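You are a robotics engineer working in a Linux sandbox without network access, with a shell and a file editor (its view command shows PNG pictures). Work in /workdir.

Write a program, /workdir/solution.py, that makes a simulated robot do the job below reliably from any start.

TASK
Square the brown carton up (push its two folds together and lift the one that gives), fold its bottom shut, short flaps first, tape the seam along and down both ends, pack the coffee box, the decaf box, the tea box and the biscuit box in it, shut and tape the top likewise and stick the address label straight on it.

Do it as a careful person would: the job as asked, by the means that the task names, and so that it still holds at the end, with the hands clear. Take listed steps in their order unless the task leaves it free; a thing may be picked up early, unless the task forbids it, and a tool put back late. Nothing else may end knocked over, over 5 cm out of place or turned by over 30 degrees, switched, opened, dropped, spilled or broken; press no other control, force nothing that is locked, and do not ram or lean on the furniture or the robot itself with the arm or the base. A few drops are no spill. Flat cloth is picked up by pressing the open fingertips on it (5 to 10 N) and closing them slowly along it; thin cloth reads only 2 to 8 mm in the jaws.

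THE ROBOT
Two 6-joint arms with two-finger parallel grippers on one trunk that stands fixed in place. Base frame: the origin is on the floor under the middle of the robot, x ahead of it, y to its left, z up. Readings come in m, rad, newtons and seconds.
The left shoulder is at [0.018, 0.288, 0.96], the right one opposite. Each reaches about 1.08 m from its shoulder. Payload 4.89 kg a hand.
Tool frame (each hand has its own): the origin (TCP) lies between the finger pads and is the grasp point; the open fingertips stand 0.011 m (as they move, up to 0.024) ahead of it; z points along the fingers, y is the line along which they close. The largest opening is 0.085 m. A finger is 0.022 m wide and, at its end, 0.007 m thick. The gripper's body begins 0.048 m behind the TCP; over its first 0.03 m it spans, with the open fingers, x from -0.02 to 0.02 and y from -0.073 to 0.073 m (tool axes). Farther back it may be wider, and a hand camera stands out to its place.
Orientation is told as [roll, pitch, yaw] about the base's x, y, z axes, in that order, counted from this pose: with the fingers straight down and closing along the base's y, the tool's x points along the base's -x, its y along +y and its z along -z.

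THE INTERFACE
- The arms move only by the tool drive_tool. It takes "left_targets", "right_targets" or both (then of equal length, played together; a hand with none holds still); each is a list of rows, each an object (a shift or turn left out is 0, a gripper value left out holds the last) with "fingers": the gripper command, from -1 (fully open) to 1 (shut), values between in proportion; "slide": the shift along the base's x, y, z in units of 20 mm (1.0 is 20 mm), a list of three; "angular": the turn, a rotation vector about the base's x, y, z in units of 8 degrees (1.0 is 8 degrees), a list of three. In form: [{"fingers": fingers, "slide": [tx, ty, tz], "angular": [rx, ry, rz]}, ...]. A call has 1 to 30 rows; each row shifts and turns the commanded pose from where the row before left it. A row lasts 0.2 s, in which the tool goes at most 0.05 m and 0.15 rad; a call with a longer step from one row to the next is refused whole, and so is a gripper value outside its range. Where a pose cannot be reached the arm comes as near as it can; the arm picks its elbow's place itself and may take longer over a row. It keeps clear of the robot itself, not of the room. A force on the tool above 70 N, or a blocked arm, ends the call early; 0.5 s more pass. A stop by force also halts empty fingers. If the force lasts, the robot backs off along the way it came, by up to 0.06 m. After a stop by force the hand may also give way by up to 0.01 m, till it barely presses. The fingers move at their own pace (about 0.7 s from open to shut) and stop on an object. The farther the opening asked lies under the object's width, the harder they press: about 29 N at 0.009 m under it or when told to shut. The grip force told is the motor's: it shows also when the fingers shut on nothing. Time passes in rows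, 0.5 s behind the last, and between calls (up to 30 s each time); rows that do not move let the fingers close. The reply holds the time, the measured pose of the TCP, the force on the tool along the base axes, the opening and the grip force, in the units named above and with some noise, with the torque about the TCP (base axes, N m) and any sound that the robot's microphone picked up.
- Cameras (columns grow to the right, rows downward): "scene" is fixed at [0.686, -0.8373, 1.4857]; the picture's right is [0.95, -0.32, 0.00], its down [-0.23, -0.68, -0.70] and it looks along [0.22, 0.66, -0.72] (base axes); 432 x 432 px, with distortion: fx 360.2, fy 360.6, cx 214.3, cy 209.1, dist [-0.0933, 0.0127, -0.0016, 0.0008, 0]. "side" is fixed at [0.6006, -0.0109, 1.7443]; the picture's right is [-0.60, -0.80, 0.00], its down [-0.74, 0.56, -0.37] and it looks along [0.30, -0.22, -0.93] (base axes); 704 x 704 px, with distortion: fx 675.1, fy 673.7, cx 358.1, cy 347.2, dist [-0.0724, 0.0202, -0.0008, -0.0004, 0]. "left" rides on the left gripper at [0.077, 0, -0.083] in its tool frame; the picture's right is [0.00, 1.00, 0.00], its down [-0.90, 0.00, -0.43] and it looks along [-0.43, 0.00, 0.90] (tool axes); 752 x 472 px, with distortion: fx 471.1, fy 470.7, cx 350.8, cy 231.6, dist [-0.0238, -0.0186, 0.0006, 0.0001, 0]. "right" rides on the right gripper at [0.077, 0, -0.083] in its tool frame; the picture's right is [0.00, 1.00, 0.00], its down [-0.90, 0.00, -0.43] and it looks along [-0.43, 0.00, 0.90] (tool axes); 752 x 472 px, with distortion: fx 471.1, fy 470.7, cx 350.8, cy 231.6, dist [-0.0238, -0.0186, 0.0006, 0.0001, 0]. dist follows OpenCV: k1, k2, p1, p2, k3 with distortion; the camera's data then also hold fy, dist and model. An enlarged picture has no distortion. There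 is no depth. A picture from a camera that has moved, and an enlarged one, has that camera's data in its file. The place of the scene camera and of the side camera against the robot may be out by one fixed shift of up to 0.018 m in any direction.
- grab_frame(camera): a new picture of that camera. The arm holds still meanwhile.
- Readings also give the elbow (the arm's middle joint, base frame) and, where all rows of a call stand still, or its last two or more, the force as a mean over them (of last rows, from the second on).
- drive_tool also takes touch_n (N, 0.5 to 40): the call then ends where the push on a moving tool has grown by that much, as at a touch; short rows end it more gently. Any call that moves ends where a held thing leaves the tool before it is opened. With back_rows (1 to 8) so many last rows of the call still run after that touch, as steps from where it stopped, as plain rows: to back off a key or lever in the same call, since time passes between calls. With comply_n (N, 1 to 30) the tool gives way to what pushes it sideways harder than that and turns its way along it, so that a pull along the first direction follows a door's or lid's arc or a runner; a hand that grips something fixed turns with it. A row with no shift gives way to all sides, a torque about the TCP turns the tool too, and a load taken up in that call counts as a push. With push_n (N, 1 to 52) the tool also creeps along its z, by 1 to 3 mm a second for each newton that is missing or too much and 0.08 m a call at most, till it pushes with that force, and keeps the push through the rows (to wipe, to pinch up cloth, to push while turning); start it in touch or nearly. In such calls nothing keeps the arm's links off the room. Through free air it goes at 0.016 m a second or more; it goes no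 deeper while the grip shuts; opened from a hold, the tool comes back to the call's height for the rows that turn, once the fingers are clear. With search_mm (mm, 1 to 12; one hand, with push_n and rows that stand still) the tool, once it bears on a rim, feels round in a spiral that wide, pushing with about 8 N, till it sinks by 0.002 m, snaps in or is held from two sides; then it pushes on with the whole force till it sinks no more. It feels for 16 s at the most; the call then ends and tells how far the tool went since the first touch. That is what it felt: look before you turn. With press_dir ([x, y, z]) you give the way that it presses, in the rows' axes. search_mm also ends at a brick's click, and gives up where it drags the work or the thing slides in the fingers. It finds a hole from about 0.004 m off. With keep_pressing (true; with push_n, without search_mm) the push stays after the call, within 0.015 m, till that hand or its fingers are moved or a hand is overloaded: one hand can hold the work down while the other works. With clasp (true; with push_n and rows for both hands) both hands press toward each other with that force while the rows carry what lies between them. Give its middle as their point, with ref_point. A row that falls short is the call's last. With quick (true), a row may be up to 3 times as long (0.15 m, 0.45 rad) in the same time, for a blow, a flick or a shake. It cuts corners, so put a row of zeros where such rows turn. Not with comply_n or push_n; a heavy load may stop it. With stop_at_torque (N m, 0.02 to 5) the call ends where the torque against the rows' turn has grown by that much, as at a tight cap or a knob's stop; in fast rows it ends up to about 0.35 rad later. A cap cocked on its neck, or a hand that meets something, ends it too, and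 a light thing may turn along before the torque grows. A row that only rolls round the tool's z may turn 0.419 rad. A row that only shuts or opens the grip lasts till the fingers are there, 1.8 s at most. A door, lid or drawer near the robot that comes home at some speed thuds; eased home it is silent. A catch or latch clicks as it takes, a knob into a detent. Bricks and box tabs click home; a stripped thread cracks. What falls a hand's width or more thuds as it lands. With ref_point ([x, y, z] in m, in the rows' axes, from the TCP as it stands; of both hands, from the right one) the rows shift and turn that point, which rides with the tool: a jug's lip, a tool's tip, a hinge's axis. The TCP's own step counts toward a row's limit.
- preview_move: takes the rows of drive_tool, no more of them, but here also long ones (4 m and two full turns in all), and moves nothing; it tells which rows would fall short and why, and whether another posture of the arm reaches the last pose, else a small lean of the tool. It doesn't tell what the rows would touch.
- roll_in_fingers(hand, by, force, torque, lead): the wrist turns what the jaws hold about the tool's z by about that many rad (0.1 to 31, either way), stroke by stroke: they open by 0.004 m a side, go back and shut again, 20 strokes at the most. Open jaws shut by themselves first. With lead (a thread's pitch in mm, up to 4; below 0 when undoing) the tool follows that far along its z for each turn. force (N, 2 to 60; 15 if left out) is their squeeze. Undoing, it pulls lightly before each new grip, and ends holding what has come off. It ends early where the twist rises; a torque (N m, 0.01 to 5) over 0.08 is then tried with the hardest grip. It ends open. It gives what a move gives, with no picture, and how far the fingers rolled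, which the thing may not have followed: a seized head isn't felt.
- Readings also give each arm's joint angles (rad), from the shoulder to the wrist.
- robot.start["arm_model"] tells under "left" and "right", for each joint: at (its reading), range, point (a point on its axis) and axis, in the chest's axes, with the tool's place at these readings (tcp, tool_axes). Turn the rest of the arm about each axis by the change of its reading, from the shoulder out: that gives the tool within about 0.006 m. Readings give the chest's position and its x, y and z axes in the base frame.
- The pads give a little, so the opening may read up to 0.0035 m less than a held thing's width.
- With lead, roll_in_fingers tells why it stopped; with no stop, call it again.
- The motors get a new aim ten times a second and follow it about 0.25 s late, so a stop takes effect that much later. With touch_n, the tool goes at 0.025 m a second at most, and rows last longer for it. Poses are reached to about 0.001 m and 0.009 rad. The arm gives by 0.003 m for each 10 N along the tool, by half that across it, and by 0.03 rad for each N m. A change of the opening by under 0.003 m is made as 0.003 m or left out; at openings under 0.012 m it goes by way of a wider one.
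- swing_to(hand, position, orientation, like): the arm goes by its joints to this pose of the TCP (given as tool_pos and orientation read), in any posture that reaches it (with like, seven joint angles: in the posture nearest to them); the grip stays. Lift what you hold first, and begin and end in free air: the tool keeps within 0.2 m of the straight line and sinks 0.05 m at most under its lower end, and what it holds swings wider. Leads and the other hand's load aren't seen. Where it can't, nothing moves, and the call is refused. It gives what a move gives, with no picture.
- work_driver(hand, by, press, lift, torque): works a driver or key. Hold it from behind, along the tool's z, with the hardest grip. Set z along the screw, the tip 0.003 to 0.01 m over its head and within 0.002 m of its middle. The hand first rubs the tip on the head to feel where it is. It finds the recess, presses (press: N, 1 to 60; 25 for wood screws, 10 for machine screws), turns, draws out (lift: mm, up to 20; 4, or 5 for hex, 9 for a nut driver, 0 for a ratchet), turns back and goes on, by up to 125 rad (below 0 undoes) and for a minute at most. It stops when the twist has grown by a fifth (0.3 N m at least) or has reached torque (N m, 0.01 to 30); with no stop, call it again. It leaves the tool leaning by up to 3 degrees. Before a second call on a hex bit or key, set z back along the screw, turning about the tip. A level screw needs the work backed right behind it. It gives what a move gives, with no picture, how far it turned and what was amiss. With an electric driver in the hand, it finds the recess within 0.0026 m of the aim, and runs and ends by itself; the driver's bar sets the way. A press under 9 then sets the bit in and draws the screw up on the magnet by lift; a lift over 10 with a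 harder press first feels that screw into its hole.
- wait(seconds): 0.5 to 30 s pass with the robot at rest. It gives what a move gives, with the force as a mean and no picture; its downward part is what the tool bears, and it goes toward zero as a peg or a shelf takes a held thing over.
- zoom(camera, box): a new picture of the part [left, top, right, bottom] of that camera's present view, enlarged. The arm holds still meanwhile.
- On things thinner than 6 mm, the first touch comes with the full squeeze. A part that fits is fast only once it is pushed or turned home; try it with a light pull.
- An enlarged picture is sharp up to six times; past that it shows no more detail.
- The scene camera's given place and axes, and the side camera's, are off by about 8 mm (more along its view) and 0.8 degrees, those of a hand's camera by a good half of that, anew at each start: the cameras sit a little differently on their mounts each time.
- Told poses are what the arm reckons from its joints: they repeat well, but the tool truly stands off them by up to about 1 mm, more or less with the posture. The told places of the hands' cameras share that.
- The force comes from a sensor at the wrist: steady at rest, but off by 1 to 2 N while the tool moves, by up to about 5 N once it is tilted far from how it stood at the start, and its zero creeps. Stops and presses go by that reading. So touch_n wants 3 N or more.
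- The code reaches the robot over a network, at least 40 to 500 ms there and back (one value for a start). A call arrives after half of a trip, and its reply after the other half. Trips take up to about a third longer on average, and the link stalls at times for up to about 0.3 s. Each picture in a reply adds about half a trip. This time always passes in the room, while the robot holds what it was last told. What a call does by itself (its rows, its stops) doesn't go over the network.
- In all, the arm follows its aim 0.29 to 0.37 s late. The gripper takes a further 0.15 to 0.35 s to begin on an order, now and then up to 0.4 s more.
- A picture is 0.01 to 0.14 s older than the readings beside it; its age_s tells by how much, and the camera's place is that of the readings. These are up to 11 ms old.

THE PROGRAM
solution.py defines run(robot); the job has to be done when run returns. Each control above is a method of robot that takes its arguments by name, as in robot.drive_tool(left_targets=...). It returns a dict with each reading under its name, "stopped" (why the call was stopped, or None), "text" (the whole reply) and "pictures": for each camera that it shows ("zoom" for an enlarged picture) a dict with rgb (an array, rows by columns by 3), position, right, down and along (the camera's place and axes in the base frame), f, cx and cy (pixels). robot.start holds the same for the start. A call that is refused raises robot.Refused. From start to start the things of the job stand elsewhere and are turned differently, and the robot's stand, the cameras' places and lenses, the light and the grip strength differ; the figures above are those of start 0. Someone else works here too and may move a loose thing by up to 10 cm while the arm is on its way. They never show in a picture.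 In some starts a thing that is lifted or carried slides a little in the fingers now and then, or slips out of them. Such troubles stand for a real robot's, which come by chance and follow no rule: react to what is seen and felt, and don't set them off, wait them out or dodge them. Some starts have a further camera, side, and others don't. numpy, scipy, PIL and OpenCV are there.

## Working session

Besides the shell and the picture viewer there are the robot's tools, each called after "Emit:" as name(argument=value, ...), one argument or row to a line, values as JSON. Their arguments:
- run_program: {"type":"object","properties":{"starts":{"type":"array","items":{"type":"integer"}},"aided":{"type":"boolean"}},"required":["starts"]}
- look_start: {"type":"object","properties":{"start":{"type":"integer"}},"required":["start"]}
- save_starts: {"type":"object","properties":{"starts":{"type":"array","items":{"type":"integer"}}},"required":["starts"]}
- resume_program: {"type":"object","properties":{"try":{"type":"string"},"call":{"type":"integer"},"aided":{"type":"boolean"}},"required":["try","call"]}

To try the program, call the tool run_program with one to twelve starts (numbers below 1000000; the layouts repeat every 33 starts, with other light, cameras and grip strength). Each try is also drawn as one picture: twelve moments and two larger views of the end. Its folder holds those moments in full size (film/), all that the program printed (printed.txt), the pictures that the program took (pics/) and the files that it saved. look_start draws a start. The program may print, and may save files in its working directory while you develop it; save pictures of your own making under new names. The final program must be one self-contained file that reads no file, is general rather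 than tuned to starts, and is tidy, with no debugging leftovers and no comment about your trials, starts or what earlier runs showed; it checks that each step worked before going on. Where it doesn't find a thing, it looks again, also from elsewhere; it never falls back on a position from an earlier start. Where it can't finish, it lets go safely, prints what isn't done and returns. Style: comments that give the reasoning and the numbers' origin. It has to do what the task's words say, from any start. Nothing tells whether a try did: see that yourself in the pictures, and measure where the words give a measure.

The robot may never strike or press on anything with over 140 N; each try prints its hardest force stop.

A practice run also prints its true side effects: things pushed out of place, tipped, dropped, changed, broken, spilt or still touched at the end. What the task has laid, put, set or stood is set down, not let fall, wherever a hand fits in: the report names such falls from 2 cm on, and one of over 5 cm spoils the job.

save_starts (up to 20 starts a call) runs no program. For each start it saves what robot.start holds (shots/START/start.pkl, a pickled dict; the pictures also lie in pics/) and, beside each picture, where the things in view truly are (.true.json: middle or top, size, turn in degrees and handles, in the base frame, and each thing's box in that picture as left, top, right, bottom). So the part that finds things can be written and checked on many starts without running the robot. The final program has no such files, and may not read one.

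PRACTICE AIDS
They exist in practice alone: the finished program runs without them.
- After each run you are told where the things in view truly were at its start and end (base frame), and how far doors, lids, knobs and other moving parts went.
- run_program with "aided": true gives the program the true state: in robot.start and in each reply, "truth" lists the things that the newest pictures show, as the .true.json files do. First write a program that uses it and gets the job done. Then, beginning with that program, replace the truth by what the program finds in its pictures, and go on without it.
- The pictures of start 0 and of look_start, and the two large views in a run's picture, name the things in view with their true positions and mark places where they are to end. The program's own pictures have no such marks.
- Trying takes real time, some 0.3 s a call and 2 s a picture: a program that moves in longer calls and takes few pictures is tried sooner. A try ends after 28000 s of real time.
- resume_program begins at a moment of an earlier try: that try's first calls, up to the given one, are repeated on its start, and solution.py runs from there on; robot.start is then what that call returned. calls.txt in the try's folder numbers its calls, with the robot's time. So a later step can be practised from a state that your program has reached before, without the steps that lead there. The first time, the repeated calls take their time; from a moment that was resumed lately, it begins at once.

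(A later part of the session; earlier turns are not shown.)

View /workdir/m.png

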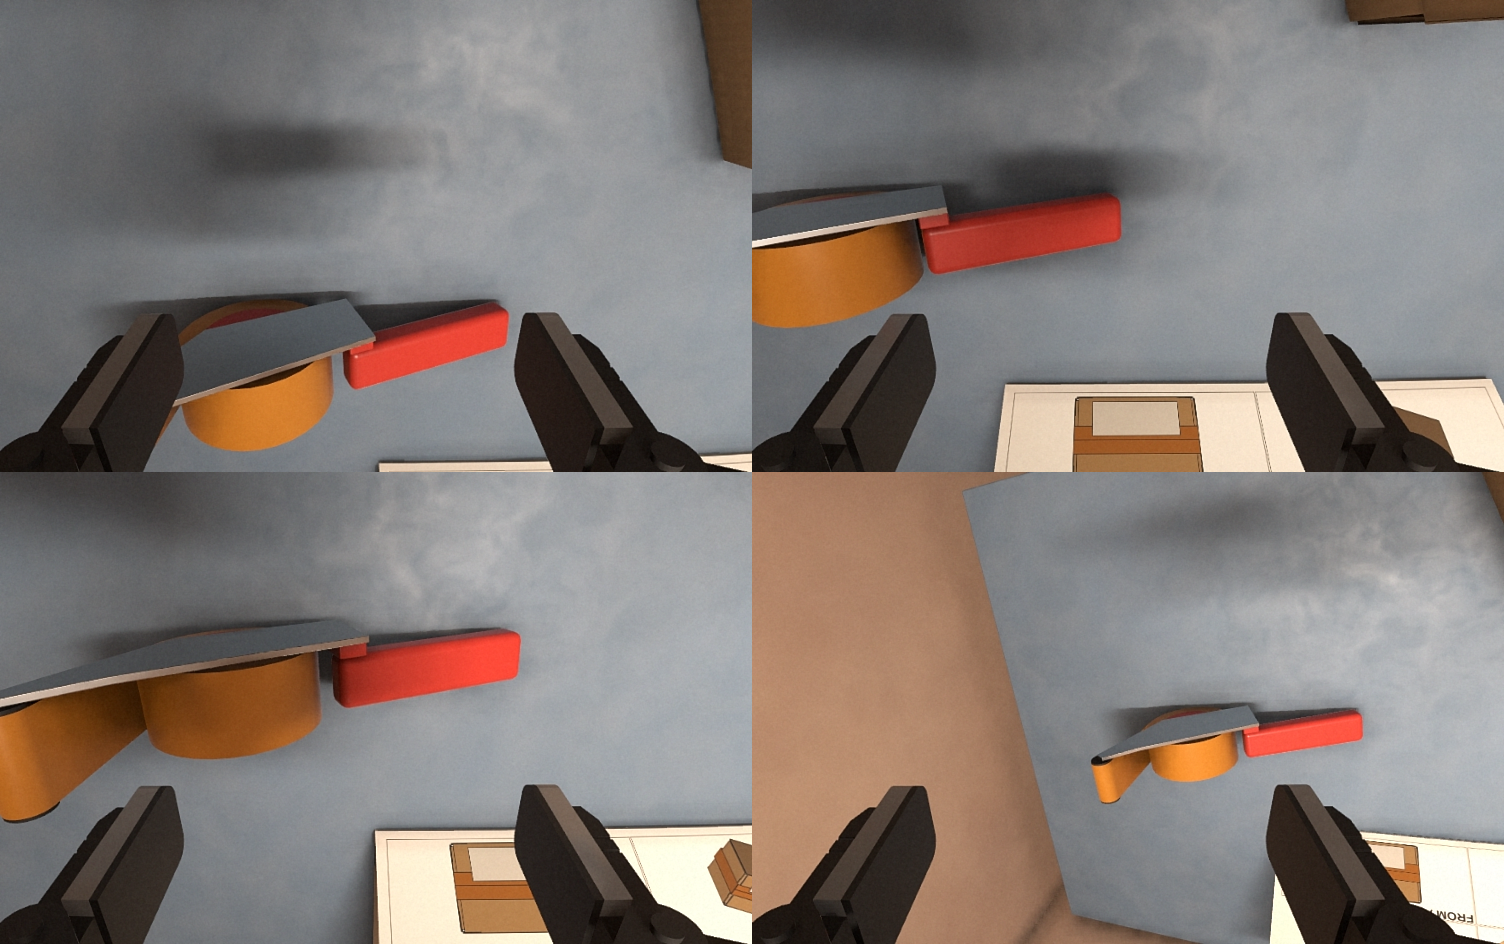

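```bash
cd /workdir && L=runs/055_start64/log.txt; grep -n -E "finished|step" $L | head; awk 'NR>=330 && NR<=480' $L | grep -v -E "PIC|look>travel" | cut -c1-190 | head -110
```

```text
1:=== step 0 find the things at call 0 cpu 1 real 0
30:=== step 1 square the carton at call 19 cpu 9 real 59
90:=== step 2 shut and tape the bottom at call 73 cpu 12 real 184
179:=== step 3 lay it on its side at call 154 cpu 16 real 437
196:=== step 4 stand it upright at call 168 cpu 17 real 472
213:=== step 5 pack the boxes at call 182 cpu 17 real 505
1874:=== step 6 shut and tape the top at call 880 cpu 384 real 2097
1965:=== step 7 stick the label on at call 963 cpu 387 real 2378
2005:!!! All steps are done. 
2006:=== finished at call 998 real 2485
   find tea (0.866 0.049 -0.8) err 1,4,-0.8 0.46 [75 40 52]
[263] t665 travel>rest:957 L[480 421 1150]e[-0 1 -0]F[-0 -0 -1]w84.8
   find tea (0.867 0.046 1.0) err 2,1,1.0 0.8 [75 52 40]
   find tea (0.864 0.046 -0.5) err -1,1,-0.5 0.8 [75 40 52]
   find tea (0.858 0.047 1.2) err -7,2,1.2 0.69 [52 40 75]
   find tea (0.634 0.284 -85.0) err -231,239,-85.0 -1.0 [75 52 78]
   find tea (0.646 0.240 -85.0) err -219,195,-85.0 -1.0 [75 40 90]
   find tea (0.646 0.244 -85.0) err -219,199,-85.0 -1.0 [52 40 113]
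   find tea (0.854 0.044 2.8) err -11,-1,2.8 0.52 [75 52 92]
   find tea (0.855 0.054 -0.6) err -10,9,-0.6 0.47 [75 40 104]
   find tea (0.845 0.054 -3.0) err -20,9,-3.0 0.41 [52 40 127]
   find tea (0.654 -0.008 85.0) err -211,-53,85.0 -1.0 [75 52 47]
   find tea (0.658 -0.040 85.0) err -207,-85,85.0 -1.0 [75 40 59]
   find tea (0.650 -0.142 80.0) err -215,-187,80.0 -1.0 [52 40 82]
   find tea (0.654 -0.056 85.0) err -211,-101,85.0 -1.0 [75 52 89]
   find tea (0.658 -0.088 85.0) err -207,-133,85.0 -1.0 [75 40 101]
   find tea (0.652 -0.256 -13.0) err -213,-301,-13.0 -1.0 [52 40 124]
[266] t679 travel>rest:957 R[480 -420 1150]e[-0 -1 0]F[0 -1 -0]w85.3
[267] t683 take_box>travel:952 L[855 46 929]e[-0 0 1]F[-0 -0 -1]w84.8
   find tea (0.867 0.045 -0.1) err 2,-0,-0.1 0.78 [75 52 40]
[269] t685 take_box>travel:952 L[855 46 824]e[-0 1 0]F[-0 -0 -0]w64.0
[270] t688 pack>take_box:1140 L[855 44 784]e[-0 -0 6]F[-2 -2 0]w64.0 >> TOUCH
[271] t689 take_box>grip:334 L[855 45 785]e[-0 0 0]F[-1 -3 0]w63.5
[272] t691 pack>take_box:1149 L[855 46 839]e[0 1 0]F[-0 0 -0]w64.0
[275] t698 travel>rest:957 L[480 422 1150]e[-0 2 0]F[-0 -1 -0]w84.8
   find tea (0.867 0.046 -0.1) err 2,1,-0.1 0.8 [75 52 40]
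   find tea (0.865 0.046 1.5) err -0,1,1.5 0.8 [75 40 52]
   find tea (0.857 0.047 1.1) err -8,2,1.1 0.67 [52 40 75]
   find tea (0.638 0.268 -85.0) err -227,223,-85.0 -1.0 [75 52 78]
   find tea (0.646 0.260 -85.0) err -219,215,-85.0 -1.0 [75 40 90]
   find tea (0.650 0.232 -85.0) err -215,187,-85.0 -1.0 [52 40 113]
   find tea (0.858 0.046 -0.6) err -7,1,-0.6 0.65 [75 52 80]
   find tea (0.858 0.051 0.5) err -7,6,0.5 0.51 [75 40 92]
   find tea (0.848 0.052 -1.9) err -17,7,-1.9 0.46 [52 40 115]
   find tea (0.654 -0.024 85.0) err -211,-69,85.0 -1.0 [75 52 47]
   find tea (0.658 -0.056 85.0) err -207,-101,85.0 -1.0 [75 40 59]
   find tea (0.662 -0.026 84.0) err -203,-71,84.0 -1.0 [52 40 82]
   find tea (0.658 -0.028 85.0) err -207,-73,85.0 -1.0 [75 52 89]
   find tea (0.662 -0.060 85.0) err -203,-105,85.0 -1.0 [75 40 101]
   find tea (0.660 -0.260 -13.0) err -205,-305,-13.0 -1.0 [52 40 124]
[278] t712 travel>rest:957 R[480 -420 1150]e[-0 -0 -0]F[0 -0 -1]w85.3
[279] t717 take_box>travel:952 L[853 47 942]e[0 1 -0]F[-0 -0 -0]w84.8
   find tea (0.921 0.188 -11.4) err 56,143,-11.4 0.54 [75 40 52]
[283] t723 travel>rest:957 L[480 421 1150]e[0 1 -0]F[-0 -0 -0]w84.8
   find tea (0.868 0.045 -0.5) err 3,0,-0.5 0.8 [75 52 40]
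   find tea (0.864 0.046 -0.1) err -1,1,-0.1 0.81 [75 40 52]
   find tea (0.858 0.046 0.2) err -7,1,0.2 0.69 [52 40 75]
   find tea (0.638 0.264 -85.0) err -227,219,-85.0 -1.0 [75 52 78]
   find tea (0.646 0.252 -85.0) err -219,207,-85.0 -1.0 [75 40 90]
   find tea (0.646 0.252 -85.0) err -219,207,-85.0 -1.0 [52 40 113]
   find tea (0.855 0.046 -3.5) err -10,1,-3.5 0.54 [75 52 92]
   find tea (0.855 0.054 -1.1) err -10,9,-1.1 0.47 [75 40 104]
   find tea (0.845 0.054 -0.2) err -20,9,-0.2 0.41 [52 40 127]
   find tea (0.638 -0.176 85.0) err -227,-221,85.0 -1.0 [75 52 47]
   find tea (0.654 -0.072 85.0) err -211,-117,85.0 -1.0 [75 40 59]
   find tea (0.658 -0.042 84.0) err -207,-87,84.0 -1.0 [52 40 82]
   find tea (0.646 -0.136 85.0) err -219,-181,85.0 -1.0 [75 52 89]
   find tea (0.654 -0.120 85.0) err -211,-165,85.0 -1.0 [75 40 101]
   find tea (0.656 -0.260 -17.0) err -209,-305,-17.0 -1.0 [52 40 124]
[286] t737 travel>rest:957 R[480 -420 1150]e[0 0 -0]F[0 -1 -1]w85.3
[287] t742 take_box>travel:952 L[852 48 943]e[0 2 0]F[0 -0 -0]w84.8
   find tea (0.867 0.049 -0.8) err 2,4,-0.8 0.49 [75 40 52]
[291] t748 travel>rest:957 L[480 422 1150]e[0 2 -0]F[0 -0 -0]w84.8
   find tea (0.867 0.046 -0.6) err 2,1,-0.6 0.81 [75 52 40]
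   find tea (0.864 0.047 0.1) err -1,2,0.1 0.8 [75 40 52]
   find tea (0.857 0.047 -0.5) err -8,2,-0.5 0.69 [52 40 75]
   find tea (0.638 0.264 -85.0) err -227,219,-85.0 -1.0 [75 52 78]
   find tea (0.646 0.252 -85.0) err -219,207,-85.0 -1.0 [75 40 90]
   find tea (0.646 0.252 -85.0) err -219,207,-85.0 -1.0 [52 40 113]
   find tea (0.854 0.046 5.4) err -11,1,5.4 0.53 [75 52 92]
   find tea (0.855 0.054 0.0) err -10,9,0.0 0.47 [75 40 104]
   find tea (0.844 0.054 -2.2) err -21,9,-2.2 0.41 [52 40 127]
   find tea (0.646 -0.060 85.0) err -219,-105,85.0 -1.0 [75 52 47]
   find tea (0.650 -0.092 85.0) err -215,-137,85.0 -1.0 [75 40 59]
   find tea (0.650 -0.106 84.0) err -215,-151,84.0 -1.0 [52 40 82]
   find tea (0.654 -0.024 85.0) err -211,-69,85.0 -1.0 [75 52 89]
   find tea (0.658 -0.056 85.0) err -207,-101,85.0 -1.0 [75 40 101]
   find tea (0.660 -0.260 -13.0) err -205,-305,-13.0 -1.0 [52 40 124]
[294] t762 travel>rest:957 R[480 -420 1150]e[0 -0 0]F[1 -0 0]w85.3
[295] t766 take_box>travel:952 L[855 48 929]e[0 2 0]F[0 0 -0]w84.8
   find tea (0.867 0.045 -0.4) err 2,-0,-0.4 0.77 [75 52 40]
[297] t768 take_box>travel:952 L[856 47 824]e[0 2 1]F[-0 -1 -0]w64.0
[298] t771 pack>take_box:1140 L[856 46 786]e[1 2 8]F[-1 -1 1]w64.0 >> TOUCH
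[299] t772 take_box>grip:334 L[856 46 787]e[0 0 0]F[-1 -2 0]w64.0
[300] t774 pack>take_box:1149 L[856 45 839]e[0 0 1]F[-0 -0 -1]w64.0
[303] t781 travel>rest:957 L[480 421 1150]e[-0 1 -0]F[-0 -1 -0]w84.8
   find tea (0.868 0.045 0.1) err 3,0,0.1 0.8 [75 52 40]
   find tea (0.865 0.046 1.8) err -0,1,1.8 0.79 [75 40 52]
   find tea (0.858 0.046 0.0) err -7,1,0.0 0.69 [52 40 75]
   find tea (0.638 0.280 -85.0) err -227,235,-85.0 -1.0 [75 52 78]
   find tea (0.650 0.236 -85.0) err -215,191,-85.0 -1.0 [75 40 90]
   find tea (0.650 0.236 -85.0) err -215,191,-85.0 -1.0 [52 40 113]
   find tea (0.859 0.046 -0.8) err -6,1,-0.8 0.65 [75 52 80]
   find tea (0.858 0.052 -0.9) err -7,7,-0.9 0.52 [75 40 92]
   find tea (0.847 0.052 -0.4) err -18,7,-0.4 0.46 [52 40 115]
   find tea (0.642 -0.188 85.0) err -223,-233,85.0 -1.0 [75 52 47]
   find tea (0.662 -0.028 85.0) err -203,-73,85.0 -1.0 [75 40 59]
   find tea (0.658 -0.102 -94.0) err -207,-147,86.0 -1.0 [52 40 82]
   find tea (0.654 -0.092 85.0) err -211,-137,85.0 -1.0 [75 52 89]
   find tea (0.658 -0.128 85.0) err -207,-173,85.0 -1.0 [75 40 101]
   find tea (0.660 -0.260 -13.0) err -205,-305,-13.0 -1.0 [52 40 124]
[306] t795 travel>rest:957 R[480 -420 1150]e[-0 -0 -0]F[0 -0 -0]w85.3
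[307] t800 take_box>travel:952 L[855 46 929]e[-1 0 0]F[0 -0 -0]w84.8
   find tea (0.867 0.045 -0.2) err 2,-0,-0.2 0.78 [75 52 40]
[309] t802 take_box>travel:952 L[855 45 824]e[-0 0 0]F[-0 -0 -0]w64.0
[310] t805 pack>take_box:1140 L[856 45 785]e[1 -0 7]F[1 -1 -0]w64.0 >> TOUCH
[311] t806 take_box>grip:334 L[856 45 786]e[-0 1 1]F[0 -2 1]w64.0
[312] t807 pack>take_box:1149 L[855 46 838]e[-0 1 -0]F[-0 -0 -1]w64.0
[315] t814 travel>rest:957 L[479 421 1150]e[-1 1 -0]F[0 -0 -0]w84.8
   find tea (0.867 0.046 0.1) err 2,1,0.1 0.81 [75 52 40]
```

```bash
cd /workdir && L=runs/055_start64/log.txt; (awk 'NR>=30 && NR<=60' $L; echo ...; awk 'NR>=213 && NR<=312' $L;  echo ...; awk 'NR>=1636 && NR<=1874' $L | grep -v "find tea" | tail -50) | grep -v -E "PIC|look>travel|travel>rest| -1.0 \[" | cut -c1-150; grep -E "^\[(2[0-3][0-9])\] PIC" $L | head -20 | tr '\n' ';'
```

```text
=== step 1 square the carton at call 19 cpu 9 real 59
[20] t59 take_box>travel:952 L[612 76 929]e[0 0 -0]F[-0 -0 0]w85.3
   find coffee (0.623 0.073 -11.5) err 0,-0,0.5 0.86 [90 56 42]
[22] t62 take_box>travel:952 L[612 75 825]e[-0 -0 -0]F[-0 -1 0]w76.5
[23] t64 move_box>take_box:1140 L[612 75 780]e[0 -0 0]F[-0 -0 -0]w76.5
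[24] t66 take>grip:334 L[612 75 780]e[0 -0 0]F[-0 -0 0]w55.3
[25] t68 move_box>take_box:1149 L[612 75 840]e[0 -0 0]F[-1 -1 -1]w55.3T[12 -8 -1]
[26] t69 park_box>travel:952 L[584 136 830]e[0 -0 0]F[-1 -1 -1]w55.3T[15 -9 -1]
[27] t73 set_down>feel:339 L[584 136 780]e[0 0 16]F[-0 -0 0]w55.3T[0 -15 2] >> TOUCH
[28] t74 set_down>grip:334 L[584 136 780]e[0 0 0]F[-1 -0 0]w72.0
[29] t76 move_box>park_box:1213 L[584 136 845]e[-1 -0 0]F[-0 -1 -0]w72.0
   carton (0.737 -0.201 32.0) -> (0.735 -0.200 31.5) flat [90.  0.  0.  0.] err 1,1,0.5 0.98 kbf=0 ktf=0 kw=178 fbf=0 ftf=0 lbf=0 ltf=0 lw=2 rbf=-0
[34] t86 bring_flat>travel:952 L[650 -61 823]e[0 -0 -0]F[-1 -0 0]w0.0
[35] t89 bring_flat>travel:952 R[820 -339 823]e[0 -0 -0]F[-1 0 -0]w0.0
[36] t92 bring_flat>feel:339 L[650 -61 772]e[-0 -0 16]F[-0 -0 1]w0.0 >> TOUCH
[37] t96 bring_flat>feel:339 R[820 -339 778]e[-0 -0 21]F[0 -0 1]w0.0 >> stopped in row 14 (right hand): the force on the tool change
[38] t97 square>bring_flat:1341 L[650 -61 772]e[-0 -0 5]F[-2 0 10]w0.0 R[820 -339 778]e[-0 -0 5]F[-3 0 12]w0.0
[39] t102 square>bring_flat:1342 L[600 -46 772]e[2 0 5]F[4 -2 10]w0.0 R[705 -356 778]e[2 -0 5]F[5 1 11]w0.0
[40] t104 square>bring_flat:1343 L[599 -46 827]e[0 -0 -0]F[0 -1 -0]w0.0 R[702 -355 832]e[-0 0 -0]F[0 0 -1]w0.0
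   carton (0.650 -0.201 19.0) -> (0.655 -0.202 19.8) flat [90.  0.  0.  0.] err 2,0,0.8 0.98 kbf=0 ktf=0 kw=178 fbf=0 ftf=0 lbf=0 ltf=0 lw=2 rbf=-0
[45] t112 open_up>travel:952 L[585 -8 832]e[-0 0 -0]F[0 -1 0]w50.5
[46] t115 open_up>travel:952 R[726 -398 832]e[0 -0 -1]F[-0 -0 -0]w50.0
...
=== step 5 pack the boxes at call 182 cpu 17 real 505
   carton (0.626 -0.130 19.0) -> (0.626 -0.131 19.0) upright [90.  0.  0.  0.] err 2,-1,0.0 0.92 ktf=1 kw=91 ftf=-0 lbf=90 ltf=-0 lw=89 rbf=90 rtf=0 r
[187] t481 take_box>travel:952 L[584 137 931]e[0 1 1]F[0 -1 -0]w85.3
   find coffee (0.597 0.136 0.0) err 2,0,0.0 0.85 [90 56 42]
[189] t482 take_box>travel:952 L[585 136 825]e[0 0 1]F[-0 -1 0]w76.5
[190] t485 pack>take_box:1140 L[585 136 780]e[0 0 1]F[0 -0 -0]w76.5
[191] t487 take>grip:334 L[585 136 780]e[0 0 1]F[-0 -1 -0]w55.3
[192] t489 pack>take_box:1149 L[585 137 841]e[0 1 1]F[-1 -1 -1]w55.3T[13 -6 2]
[194] t499 put_in>travel:952 L[618 -60 1004]e[0 1 1]F[-0 -1 -1]w55.3T[11 -6 2]
[195] t500 put_in>travel:952 L[614 -94 987]e[-0 1 2]F[-0 -1 -1]w55.3T[8 -6 3]
[196] t507 pack>put_in:1273 L[614 -94 838]e[0 0 1]F[-0 -1 -1]w55.3T[15 -2 4]
[197] t508 pack>put_in:1273 L[614 -94 818]e[0 0 1]F[-0 -0 -1]w55.3T[6 -3 4]
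[198] t511 set_down>feel:339 L[614 -94 787]e[0 0 17]F[-0 -0 0]w55.3T[8 -7 2] >> TOUCH
[199] t512 set_down>grip:334 L[614 -94 787]e[0 0 0]F[-0 -1 -0]w68.0
[200] t515 pack>put_in:1277 L[614 -94 970]e[0 0 0]F[-0 -1 -0]w68.0
   find coffee (0.611 -0.083 -71.4) err -0,2,-0.4 0.71 [90 56 49]
[202] t523 take_box>travel:952 L[731 128 930]e[1 -0 0]F[-0 -1 -0]w84.8
   find decaf (0.743 0.126 -8.4) err 2,1,-0.4 0.79 [90 56 42]
[204] t525 take_box>travel:952 L[731 127 825]e[0 -0 0]F[-0 -0 -0]w76.0
[205] t528 pack>take_box:1140 L[731 127 779]e[0 -0 -0]F[-1 -1 -0]w76.0
[206] t530 take>grip:334 L[731 127 779]e[0 -0 -0]F[-1 -0 -0]w55.3
[207] t532 pack>take_box:1149 L[731 127 839]e[0 -0 -1]F[-1 -0 -1]w55.3T[2 -8 0]
[208] t536 put_in>travel:952 L[639 -167 985]e[1 -0 -0]F[-0 -1 -1]w55.3T[21 -5 3]
[209] t543 pack>put_in:1273 L[640 -167 835]e[1 -0 -1]F[-0 -0 -1]w55.3T[9 -7 4]
[210] t544 pack>put_in:1273 L[640 -167 817]e[1 -0 0]F[-0 -0 -0]w55.3T[6 -1 2]
[211] t547 set_down>feel:339 L[640 -167 787]e[1 -0 16]F[-0 -1 1]w55.3T[15 -3 3] >> TOUCH
[212] t548 set_down>grip:334 L[640 -167 787]e[0 0 0]F[-0 -1 0]w68.0
[213] t551 pack>put_in:1277 L[639 -167 970]e[-0 0 -0]F[0 0 -1]w68.0
   find decaf (0.644 -0.180 -71.0) err 1,-3,0.0 0.57 [90 56 49]
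[215] t555 take_box>travel:952 L[913 25 926]e[0 0 -0]F[0 -0 -0]w84.8
   find tea (0.931 0.022 -4.0) err 1,1,0.0 0.75 [75 52 40]
[217] t557 take_box>travel:952 L[911 23 822]e[-0 0 0]F[0 -0 1]w72.0
[218] t560 move_box>take_box:1140 L[911 23 776]e[-0 0 -0]F[-0 -0 1]w72.0
[219] t562 take>grip:334 L[911 23 776]e[-0 0 -0]F[0 0 1]w51.2
[220] t564 move_box>take_box:1149 L[911 23 836]e[-0 0 -0]F[0 -1 -0]w51.2T[7 2 5]
[221] t566 park_box>travel:952 L[846 46 827]e[0 -0 1]F[0 0 -0]w51.2T[-2 3 2]
[222] t569 set_down>feel:339 L[846 46 776]e[0 -0 16]F[0 -0 2]w51.2T[-4 17 5] >> TOUCH
[223] t570 set_down>grip:334 L[846 46 776]e[0 -0 0]F[0 -0 1]w68.8
[224] t572 move_box>park_box:1213 L[827 46 838]e[-1 0 0]F[0 0 0]w68.8
[225] t576 take_box>travel:952 L[852 46 929]e[-2 0 0]F[-1 -1 -0]w85.3
   find tea (0.869 0.046 -0.6) err 3,-0,-0.6 0.76 [75 52 40]
[227] t577 take_box>travel:952 L[856 46 824]e[-1 0 0]F[-0 -1 -0]w64.5
[228] t580 pack>take_box:1140 L[856 45 785]e[-1 -0 6]F[-0 -1 -0]w64.5 >> TOUCH
[229] t581 take_box>grip:334 L[856 45 785]e[0 0 0]F[0 -0 -0]w64.5
[230] t583 pack>take_box:1149 L[856 46 839]e[-0 1 1]F[-0 0 -1]w64.5
   find tea (0.869 0.047 0.6) err 3,1,0.6 0.8 [75 52 40]
   find tea (0.866 0.047 -0.8) err 0,1,-0.8 0.78 [75 40 52]
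   find tea (0.860 0.048 1.9) err -6,2,1.9 0.7 [52 40 75]
   find tea (0.860 0.047 -0.8) err -6,1,-0.8 0.65 [75 52 80]
   find tea (0.855 0.046 21.0) err -11,0,21.0 0.52 [75 40 92]
   find tea (0.849 0.047 14.0) err -17,1,14.0 0.41 [52 40 115]
[237] t609 take_box>travel:952 L[856 45 928]e[-0 0 -0]F[-0 -0 -0]w85.3
   find tea (0.868 0.046 -0.8) err 2,-0,-0.8 0.77 [75 52 40]
[239] t611 take_box>travel:952 L[856 44 824]e[0 0 1]F[-0 -1 0]w64.5
[240] t614 move_box>take_box:1140 L[856 44 778]e[0 0 0]F[-0 -0 -0]w64.5
[241] t615 take>grip:334 L[856 44 779]e[0 0 1]F[-0 -0 0]w52.7
[242] t617 move_box>take_box:1149 L[856 44 838]e[0 0 0]F[-0 -0 -1]w52.7T[7 -2 -1]
[243] t618 park_box>travel:952 L[854 44 829]e[-0 -0 1]F[0 -0 -0]w52.7T[6 0 2]
[244] t622 set_down>feel:339 L[854 44 779]e[0 0 17]F[-0 -0 0]w52.7T[1 -5 2] >> TOUCH
[245] t623 set_down>grip:334 L[854 44 779]e[0 0 0]F[-0 -0 -0]w68.0
[246] t625 move_box>park_box:1213 L[854 40 844]e[-0 1 0]F[-1 -1 -1]w68.0
[247] t626 take_box>travel:952 L[853 46 928]e[-1 0 0]F[-0 -0 -0]w84.8
   find tea (0.867 0.045 -0.2) err 2,0,-0.2 0.76 [75 52 40]
[249] t628 take_box>travel:952 L[855 46 824]e[-0 1 1]F[-1 0 -0]w64.0
[250] t631 pack>take_box:1140 L[855 45 785]e[-0 -0 6]F[0 -2 -0]w63.5 >> TOUCH
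[251] t632 take_box>grip:334 L[855 46 785]e[0 1 1]F[-0 -2 1]w63.5
[252] t634 pack>take_box:1149 L[855 46 839]e[0 1 0]F[-0 -0 -1]w64.0
...
[835] t2314 take_box>travel:952 L[851 46 942]e[-1 1 -0]F[0 -1 -1]w85.3
[843] t2340 take_box>travel:952 L[850 46 942]e[-1 0 0]F[1 -1 -0]w85.3
[845] t2343 drag_box>travel:952 L[928 185 856]e[-0 0 0]F[0 -1 -0]w0.0
[846] t2345 drag_box>feel:339 L[927 186 839]e[-1 1 34]F[1 -0 0]w0.0 >> TOUCH
[847] t2346 move_box>drag_box:1230 L[927 186 839]e[0 0 3]F[0 -0 5]w0.0
[848] t2349 move_box>drag_box:1231 L[862 203 839]e[2 -1 3]F[4 -2 6]w0.0
[849] t2350 move_box>drag_box:1232 L[860 203 875]e[0 -1 -0]F[0 -1 -2]w0.0
[855] t2371 take_box>travel:952 L[856 46 928]e[0 -0 -0]F[1 -0 -1]w84.8
[857] t2373 take_box>travel:952 L[856 44 824]e[0 -0 0]F[0 -1 -0]w64.0
[858] t2376 pack>take_box:1140 L[855 44 779]e[0 -0 0]F[0 -3 1]w63.5
[859] t2377 take>grip:334 L[855 44 778]e[-0 -0 -0]F[1 -1 -1]w51.2
[860] t2379 pack>take_box:1149 L[855 44 838]e[0 -0 -1]F[1 -0 -1]w51.2T[9 10 -2]
[861] t2386 put_in>travel:952 L[635 -90 983]e[0 0 1]F[1 -0 -2]w51.2T[6 16 -1]
[862] t2387 put_in>travel:952 L[614 -96 984]e[-0 -0 0]F[0 -0 -1]w51.2T[3 10 -1]
[863] t2393 pack>put_in:1273 L[615 -95 857]e[0 -0 -0]F[0 -1 -1]w51.2T[10 8 0]
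[864] t2395 set_down>feel:339 L[615 -96 826]e[0 -1 15]F[0 -1 -0]w51.2T[-1 3 -2] >> TOUCH
[865] t2397 set_down>grip:334 L[615 -95 826]e[0 1 0]F[1 -1 -1]w64.0
[866] t2399 pack>put_in:1277 L[615 -95 969]e[0 1 0]F[1 -1 -1]w64.0
[868] t2406 take_box>travel:952 L[671 169 942]e[0 1 0]F[1 -2 -0]w84.8
[869] t2410 take_box>travel:952 L[654 274 928]e[0 1 1]F[1 -1 -1]w84.8
   find biscuit (0.656 0.257 -53.4) err 1,-1,-0.4 0.74 [85 48 38]
[871] t2412 take_box>travel:952 L[649 267 822]e[0 1 0]F[1 -1 -0]w68.0
[872] t2414 pack>take_box:1140 L[649 267 778]e[1 1 1]F[1 -1 -1]w68.0
[873] t2416 take>grip:334 L[649 267 778]e[1 1 1]F[0 -1 0]w47.3
[874] t2418 pack>take_box:1149 L[649 267 837]e[1 1 0]F[0 -1 -2]w46.7T[10 7 -2]
[875] t2424 put_in>travel:952 L[639 -166 983]e[-0 1 0]F[1 -1 -1]w46.7T[8 19 -1]
[876] t2430 pack>put_in:1273 L[640 -166 856]e[0 1 0]F[1 -1 -1]w46.7T[12 14 -1]
[877] t2432 set_down>feel:339 L[640 -166 826]e[1 1 16]F[1 0 -2]w46.7T[0 10 0] >> TOUCH
[878] t2434 set_down>grip:334 L[640 -166 827]e[0 0 0]F[1 0 -1]w60.5
[879] t2436 pack>put_in:1277 L[639 -167 968]e[-1 0 0]F[1 -1 -1]w60.5
   find biscuit (0.645 -0.180 -69.8) err 1,-3,1.2 0.53 [85 48 87]
=== step 6 shut and tape the top at call 880 cpu 384 real 2097
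[201] PIC left pack>put_in:1278;[203] PIC left pack>take_box:1131;[214] PIC left pack>put_in:1278;[216] PIC left move_box>take_box:1131;[226] PIC left pack>take_box:1131;[232] PIC left views>look:976;[235] PIC right views>look:976;[238] PIC left move_box>take_box:1131;
```

```bash
cd /workdir && ls runs/055_start64/pics | grep -E "^(2[5-9][0-9]|3[0-4][0-9])_.*png" | tr '\n' ' '; grep -n -i "grab_frame" runs/055_start64/calls.txt | sed -n '52,64p' | cut -c1-120; grep -E "find label" runs/055_start64/log.txt | head; sed -n 1,120p src/b_arms.py
```

```text
255_left.png 257_left.png 268_left.png 274_left.png 277_right.png 281_left.png 291_left.png 298_left.png 301_right.png 304_left.png 306_left.png 309_right.png 313_left.png 319_left.png 322_right.png 326_left.png 328_left.png 331_right.png 334_left.png 336_left.png 339_right.png 343_left.png 349_left.png 277:277 701.8 s grab_frame
280:280 716.6 s grab_frame
282:282 719.0 s grab_frame
285:285 727.1 s grab_frame
288:288 741.8 s grab_frame
290:290 744.1 s grab_frame
293:293 752.3 s grab_frame
296:296 766.5 s grab_frame
302:302 776.6 s grab_frame
305:305 784.9 s grab_frame
308:308 799.6 s grab_frame
314:314 809.8 s grab_frame
317:317 818.0 s grab_frame
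   find label (0.873 0.168 -11.1) err 1,1,-0.1 0.84 
   find label (0.874 0.167 -11.4) err 2,0,-0.4 0.84 
# ---------------------------------------------------------------- the arms

# Link lengths, first-joint positions and joint ranges (rad) from the robot's arm model.
UPPER_ARM, FOREARM, WRIST_OFFSET, WRIST, TOOL = 0.4254, 0.392, 0.134, 0.1, 0.242
SHOULDER = {hand: vec(0.06, 0.42 * SIDE[hand], 0.96) for hand in HANDS}
JOINT_LOW = vec(-2.95, -1.64, 0.05, -1.13, 0.15, -2.95)  # the wrist stays off its singularity
JOINT_HIGH = vec(2.95, 1.94, 2.84, 4.74, 2.95, 2.95)
ARM_MARGIN = 0.03  # the robot itself keeps its arms about this far apart
GIVE = 0.0004  # metres that a pressing hand and the carton give for each newton

Posture = namedtuple("Posture", "q slack elbow bend wrist normal")


def posture(hand, pose):
    """Joint angles (rad), spare reach and link positions of the elbow-up arm at a pose."""
    s = -SIDE[hand]
    z = pose.R[:, 2]
    wrist = pose.p - TOOL * z - SHOULDER[hand]
    heading = (math.atan2(wrist[1], wrist[0])
               - s * math.asin(min(1.0, WRIST_OFFSET / math.hypot(wrist[0], wrist[1]))))
    out = vec(math.cos(heading), math.sin(heading), 0)
    normal = s * np.cross(Z, out)
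    q5 = math.acos(np.clip(z @ normal, -1, 1))
    pitch = math.atan2(-z @ out, -z[2])
    link = math.cos(pitch) * out - math.sin(pitch) * Z
    bend = wrist - WRIST * link
    reach = math.hypot(bend @ out, bend[2])
    q3 = math.acos(np.clip((reach ** 2 - UPPER_ARM ** 2 - FOREARM ** 2) / (2 * UPPER_ARM * FOREARM), -1, 1))
    q2 = math.atan2(bend @ out, bend[2]) - math.atan2(FOREARM * math.sin(q3), UPPER_ARM + FOREARM * math.cos(q3))
    q4 = (q2 + q3 - pitch + 1.337) % (2 * math.pi) - 1.337
    q6 = s * math.atan2(-pose.R[:, 0] @ np.cross(z, link), -pose.R[:, 0] @ link)
    elbow = UPPER_ARM * (math.sin(q2) * out + math.cos(q2) * Z)
    return Posture(vec(s * heading, q2, q3, q4, q5, q6), UPPER_ARM + FOREARM - reach,
                   elbow + SHOULDER[hand], bend + SHOULDER[hand], wrist + SHOULDER[hand], normal)


def pose_from_joints(hand, q, opening=None):
    s = -SIDE[hand]
    out = vec(math.cos(s * q[0]), math.sin(s * q[0]), 0)
    normal = s * np.cross(Z, out)
    pitch = q[1] + q[2] - q[3]
    link = math.cos(pitch) * out - math.sin(pitch) * Z
    wrist = (SHOULDER[hand] + WRIST * link + WRIST_OFFSET * normal
             + UPPER_ARM * (math.sin(q[1]) * out + math.cos(q[1]) * Z)
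             + FOREARM * (math.sin(q[1] + q[2]) * out + math.cos(q[1] + q[2]) * Z))
    z = normal * math.cos(q[4]) - (math.sin(pitch) * out + math.cos(pitch) * Z) * math.sin(q[4])
    x = -math.cos(q[5]) * link - math.sin(s * q[5]) * np.cross(z, link)
    return Pose(wrist + TOOL * z, np.c_[x, np.cross(z, x), z], opening)


def in_reach(hand, pose, spare=0.012):
    arm = posture(hand, pose)
    return arm.slack > spare and bool(np.all(arm.q > JOINT_LOW) and np.all(arm.q < JOINT_HIGH))


def leaning_to_reach(hand, points, axes, opening, most=45):
    """The axes, tilted toward the shoulder no more than it takes to reach all the points."""
    back = SHOULDER[hand] - np.mean(points, axis=0)
    for tilt in range(0, most + 1, 3):
        tilted = rot(np.cross(Z, back), tilt) @ axes
        if all(in_reach(hand, tip_at(point, tilted, opening)) for point in points):
            return tilted
    raise Trouble(f"the {hand} arm does not reach {np.round(points[0], 2)}")


def rod(start, end, radius):
    """A row of balls that stands for a rounded rod."""
    count = int(np.linalg.norm(np.subtract(end, start)) / (0.8 * radius)) + 2
    return np.c_[np.linspace(start, end, count), np.full(count, radius)]


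def placed(balls, origin, axes):
    return np.c_[balls[:, :3] @ axes.T + origin, balls[:, 3]]


def hand_balls(opening):
    """The gripper with its camera, in the tool's axes."""
    tip = tip_length(opening)
    parts = [rod((0, 0, -0.23), (0, 0, -0.1), 0.04), rod((0, -0.02, -0.07), (0, 0.02, -0.07), 0.022),
             [(0.08, 0, -0.102, 0.026)], rod((-0.042, 0, -0.11), (-0.042, 0, -0.095), 0.017)]
    knuckle = np.interp(opening, [0, OPEN], [0.043, 0.056])
    for s in (1, -1):
        parts += [rod((0, s * knuckle, -0.08), (0, s * knuckle, -0.055), 0.02),
                  rod((0, s * knuckle, -0.05), (0, s * (opening / 2 + 0.014), tip - 0.047), 0.017),
                  rod((0, s * (opening / 2 + 0.004), tip - 0.04), (0, s * (opening / 2 + 0.003), tip - 0.009), 0.009)]
    return np.vstack(parts)


def arm_balls(hand, pose, load=None):
    """The whole arm at a pose, with what it carries (balls in the tool's axes)."""
    arm = posture(hand, pose)
    inward, link = arm.normal, (arm.wrist - arm.bend) / WRIST
    forearm_end = arm.bend - 0.127 * inward
    gripper = hand_balls(pose.w) if load is None else np.vstack([hand_balls(pose.w), load])
    return np.vstack([rod(SHOULDER[hand] + 0.138 * inward, arm.elbow + 0.138 * inward, 0.056),
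                      rod(arm.elbow, arm.elbow + 0.15 * inward, 0.06), rod(arm.elbow, forearm_end, 0.044),
                      [(*forearm_end, 0.066)], rod(forearm_end, arm.bend, 0.044),
                      rod(arm.bend - 0.025 * link, arm.wrist + 0.015 * link, 0.046),
                      placed(gripper, pose.p, pose.R)])


def ball_gap(first, second):
    distance = np.linalg.norm(first[:, None, :3] - second[None, :, :3], axis=2)
    return float((distance - first[:, 3:] - second[:, 3]).min())


class Arms:
    """Drives both hands through absolute poses and keeps track of what the robot was told."""

    def __init__(self, robot):
        self.robot, self.reply = robot, robot.start
        self.aim = {hand: self.pose(hand)._replace(w=OPEN) for hand in HANDS}
        self.load = dict.fromkeys(HANDS)  # balls of what each hand carries
        self.empty = {}                   # the opening under which that is gone
        self.lost_at = None               # where a hand was when it last lost something
        self.pressing = {}                # hands that are to keep bearing on the work
        self.heard = set()                # sounds, since this was last emptied

    def pose(self, hand):
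        turn = Rotation.from_euler("xyz", self.reply[f"{hand}_orientation"]).as_matrix()
```

```bash
cd /workdir && python3 - <<'E'
import cv2, numpy as np, glob
d='runs/055_start64/'
fs=['268_left','281_left','291_left','298_left','301_right','334_left']
ims=[cv2.imread(d+'pics/'+f+'.png') for f in fs]
ims=[cv2.resize(i,(564,354)) for i in ims]
cv2.imwrite('m.png',np.vstack([np.hstack(ims[:3]),np.hstack(ims[3:])]))
E
sed -n 120,300p src/b_arms.py
```

```text
        turn = Rotation.from_euler("xyz", self.reply[f"{hand}_orientation"]).as_matrix()
        return Pose(np.array(self.reply[f"{hand}_tool_pos"]), turn @ DOWN, self.opening(hand))

    def force(self, hand):
        return np.array(self.reply[f"{hand}_wrist_force"])

    def opening(self, hand):
        return self.reply[f"{hand}_gripper_width"]

    def follow(self, paths, step=0.04, turn=7.0, touch=None, settle=False):
        """Drive hands through lists of poses together. Tells whether a touch ended it.

        step and turn are the most that one row (0.2 s) may go, so they set the speed.
        With settle, rows of rest are added, over which the robot averages the force.
        """
        for hand in paths:
            self.pressing.pop(hand, None)
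        count = max(map(len, paths.values()))
        paths = {hand: list(path) + [path[-1]] * (count - len(path)) for hand, path in paths.items()}
        rows = self._split(paths, step, turn)
        rows += rows[-1:] * (3 if settle else 0)
        interruptions = 0
        while rows:
            batch, rows = rows[:30], rows[30:]
            stop = self._send(batch, touch)
            if stop is None:
                continue
            if "force on the tool changed" in stop:
                self._press_again()
                return True
            # Two parted fingers that leave a surface are reported as having lost something, and a
            # row that passes near the other arm can fall short; both only need carrying on.
            interruptions += 1
            if not ("held thing" in stop or "out of reach" in stop) or interruptions > 5:
                raise Trouble(stop)
            self._press_again()
            rest = batch[int(re.search(r"row (\d+)", stop).group(1)) - 1:] + rows or batch[-1:]
            rows = self._split({hand: [row[hand] for row in rest] for hand in paths}, step, turn)
        return False

    def go(self, hand, pose, **how):
        return self.follow({hand: [pose]}, **how)

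    def shift(self, hand, by, **how):
        return self.go(hand, moved(self.aim[hand], by), **how)

    def grip(self, hand, opening):
        self.go(hand, self.aim[hand]._replace(w=opening))
        return self.opening(hand)

    def feel(self, hand, expected, way, within=0.016, force=4.0):
        """Feel along a way for a surface expected at a pose. Gives how much farther it lay, or None."""
        if not self.follow({hand: [moved(expected, -way * within), moved(expected, way * within)]}, step=0.004, touch=force):
            return None
        return float((self.aim[hand].p - expected.p) @ way)

    def bear(self, hand, pose, way, force, zero, give=GIVE, tries=5):
        """Go to a pose, then along a way until the hand presses with a force, and keep pressing.

        zero is the force reading in free air. Gives how far the pose had to be corrected.
        """
        extra = 0.0
        for attempt in range(tries):
            self.go(hand, moved(pose, way * extra), step=0.006, settle=True)
            missing = force - (zero - self.force(hand)) @ way
            if abs(missing) < max(0.8, 0.15 * force) or attempt == tries - 1:
                break
            extra += np.clip(missing * give, -0.006, 0.006)
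        if missing > 0.6 * force:
            raise Trouble(f"the {hand} hand finds nothing to press on")
        self.pressing[hand] = self.aim[hand]
        return extra

    def take(self, hand, width, opening, balls):
        """Close the jaws to an opening. Tells whether they stop on a thing of that width, which is then carried.

        The pads give up to 2 mm on these things, and empty jaws end within 1 mm of what is asked.
        """
        self.empty[hand] = max(width - 0.003, opening + 0.0015)
        if self.empty[hand] < self.grip(hand, opening) < width + 0.003:
            self.load[hand] = balls
        return self.load[hand] is not None

    def _press_again(self):
        """A stop makes both arms yield, so a hand that was pressing has to lean in again."""
        if self.pressing:
            self._send([dict(self.pressing)], None)

    def _split(self, paths, step, turn):
        rows, last = [], {hand: self.aim[hand] for hand in paths}
        for goal in zip(*paths.values()):
            goal = {hand: pose if pose.w is not None else pose._replace(w=last[hand].w)
                    for hand, pose in zip(paths, goal)}
            shifts = {hand: goal[hand].p - last[hand].p for hand in paths}
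            turns = {hand: rotvec(goal[hand].R @ last[hand].R.T) for hand in paths}
            count = max(1, *(math.ceil(max(np.linalg.norm(shifts[hand]) / step,
                                           np.linalg.norm(turns[hand]) / math.radians(turn))) for hand in paths))
            for share in np.arange(1, count + 1) / count:
                rows.append({hand: Pose(last[hand].p + shifts[hand] * share,
                                        Rotation.from_rotvec(turns[hand] * share).as_matrix() @ last[hand].R,
                                        goal[hand].w) for hand in paths})
            last = goal
        return rows

    def _send(self, batch, touch):
        """One call of the robot. Gives the reason why it ended early, or None."""
        call = {} if touch is None else {"touch_n": touch}
        for hand in batch[0]:
            poses = [self.aim[hand]] + [row[hand] for row in batch]
            call[f"{hand}_targets"] = [{"slide": ((pose.p - last.p) / 0.02).tolist(),
                                        "angular": (np.degrees(rotvec(pose.R @ last.R.T)) / 8).tolist(),
                                        **({"fingers": 1 - 2 * pose.w / OPEN} if pose.w != last.w else {})}
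                                       for last, pose in zip(poses, poses[1:])]
        self.reply = self.robot.drive_tool(**call)
        self.aim.update(batch[-1])
        lines = self.reply["text"].splitlines()
        self.heard.update(word for line in lines if line.startswith("heard") for word in re.findall(r"\w+", line))
        stop = next((line for line in lines if line.startswith("stopped") or "out of reach" in line), None)
        if stop:  # the robot now takes the measured poses for the commanded ones
            for hand in HANDS if self.reply["stopped"] else batch[0]:
                self.aim[hand] = self.pose(hand)._replace(w=self.aim[hand].w)
        for hand in HANDS:
            if self.load[hand] is not None and (stop and "held thing" in stop and f"({hand}" in stop
                                                or self.opening(hand) < self.empty[hand]):
                self.load[hand], self.lost_at = None, self.pose(hand).p
                raise Trouble(f"the {hand} hand has lost what it carried")
        return stop

    def apart(self, hand, pose):
        """The gap that the other arm leaves to a hand at a pose."""
        return ball_gap(arm_balls(hand, pose._replace(w=self.aim[hand].w if pose.w is None else pose.w), self.load[hand]),
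                        arm_balls(OTHER[hand], self.aim[OTHER[hand]], self.load[OTHER[hand]]))

    def route(self, hand, goal, obstacles, margin=0.012):
        """Poses that lead to the goal clear of the obstacles and the other arm, or None.

        The joints move evenly from pose to pose, which keeps them within their ranges. Where
        the direct way is blocked, both ends are lifted, and then also drawn toward the shoulder.
        """
        start = self.aim[hand]
        goal = goal if goal.w is not None else goal._replace(w=start.w)
        other = arm_balls(OTHER[hand], self.aim[OTHER[hand]], self.load[OTHER[hand]])
        widest = max(start.w, goal.w) if self.load[hand] is None else self.opening(hand)

        def gaps(pose):
            balls = arm_balls(hand, pose._replace(w=widest), self.load[hand])
            return vec(ball_gap(balls, other) - 0.02, *(block.gap(balls) for block in obstacles))

        def between(first, second):
            q0, q1 = posture(hand, first).q, posture(hand, second).q
            count = int(max(np.abs(q1 - q0).max() / 0.08, np.linalg.norm(second.p - first.p) / 0.03)) + 1
            return [pose_from_joints(hand, q, goal.w) for q in np.linspace(q0, q1, count + 1)[1:]]

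        def raised(pose, height, drawn):
            point = pose.p + drawn * unit((SHOULDER[hand] - pose.p) * (1, 1, 0))
            point[2] = max(point[2], height)
            axes = leaning_to_reach(hand, [point + pose.R[:, 2] * tip_length(goal.w)], pose.R, goal.w)
            return Pose(point, axes, goal.w)

        if not in_reach(hand, goal, 0.004):
            return None
        # An end that already lies closer than the margin may keep that distance.
        needed = np.minimum(margin, np.minimum(gaps(start), gaps(goal)) - 0.003)
        low = min(start.p[2], goal.p[2])
        for drawn, lift in itertools.product(((0, 0), (0.12, 0), (0, 0.12), (0.12, 0.12), (0.25, 0.25)),
                                             (0, 0.05, 0.1, 0.16, 0.22, 0.3, 0.38)):
            try:
                stops = [start, raised(start, low + lift, 0), raised(start, low + lift, drawn[0]),
                         raised(goal, low + lift, drawn[1]), raised(goal, low + lift, 0), goal]
            except Trouble:
                continue
            path = [pose for first, second in zip(stops, stops[1:])
                    if np.linalg.norm(first.p - second.p) > 1e-6 or not np.allclose(first.R, second.R)
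                    for pose in between(first, second)]
            if all(np.all(gaps(pose) >= needed) for pose in path):
                return path[:-1] + [goal]
        return None
```

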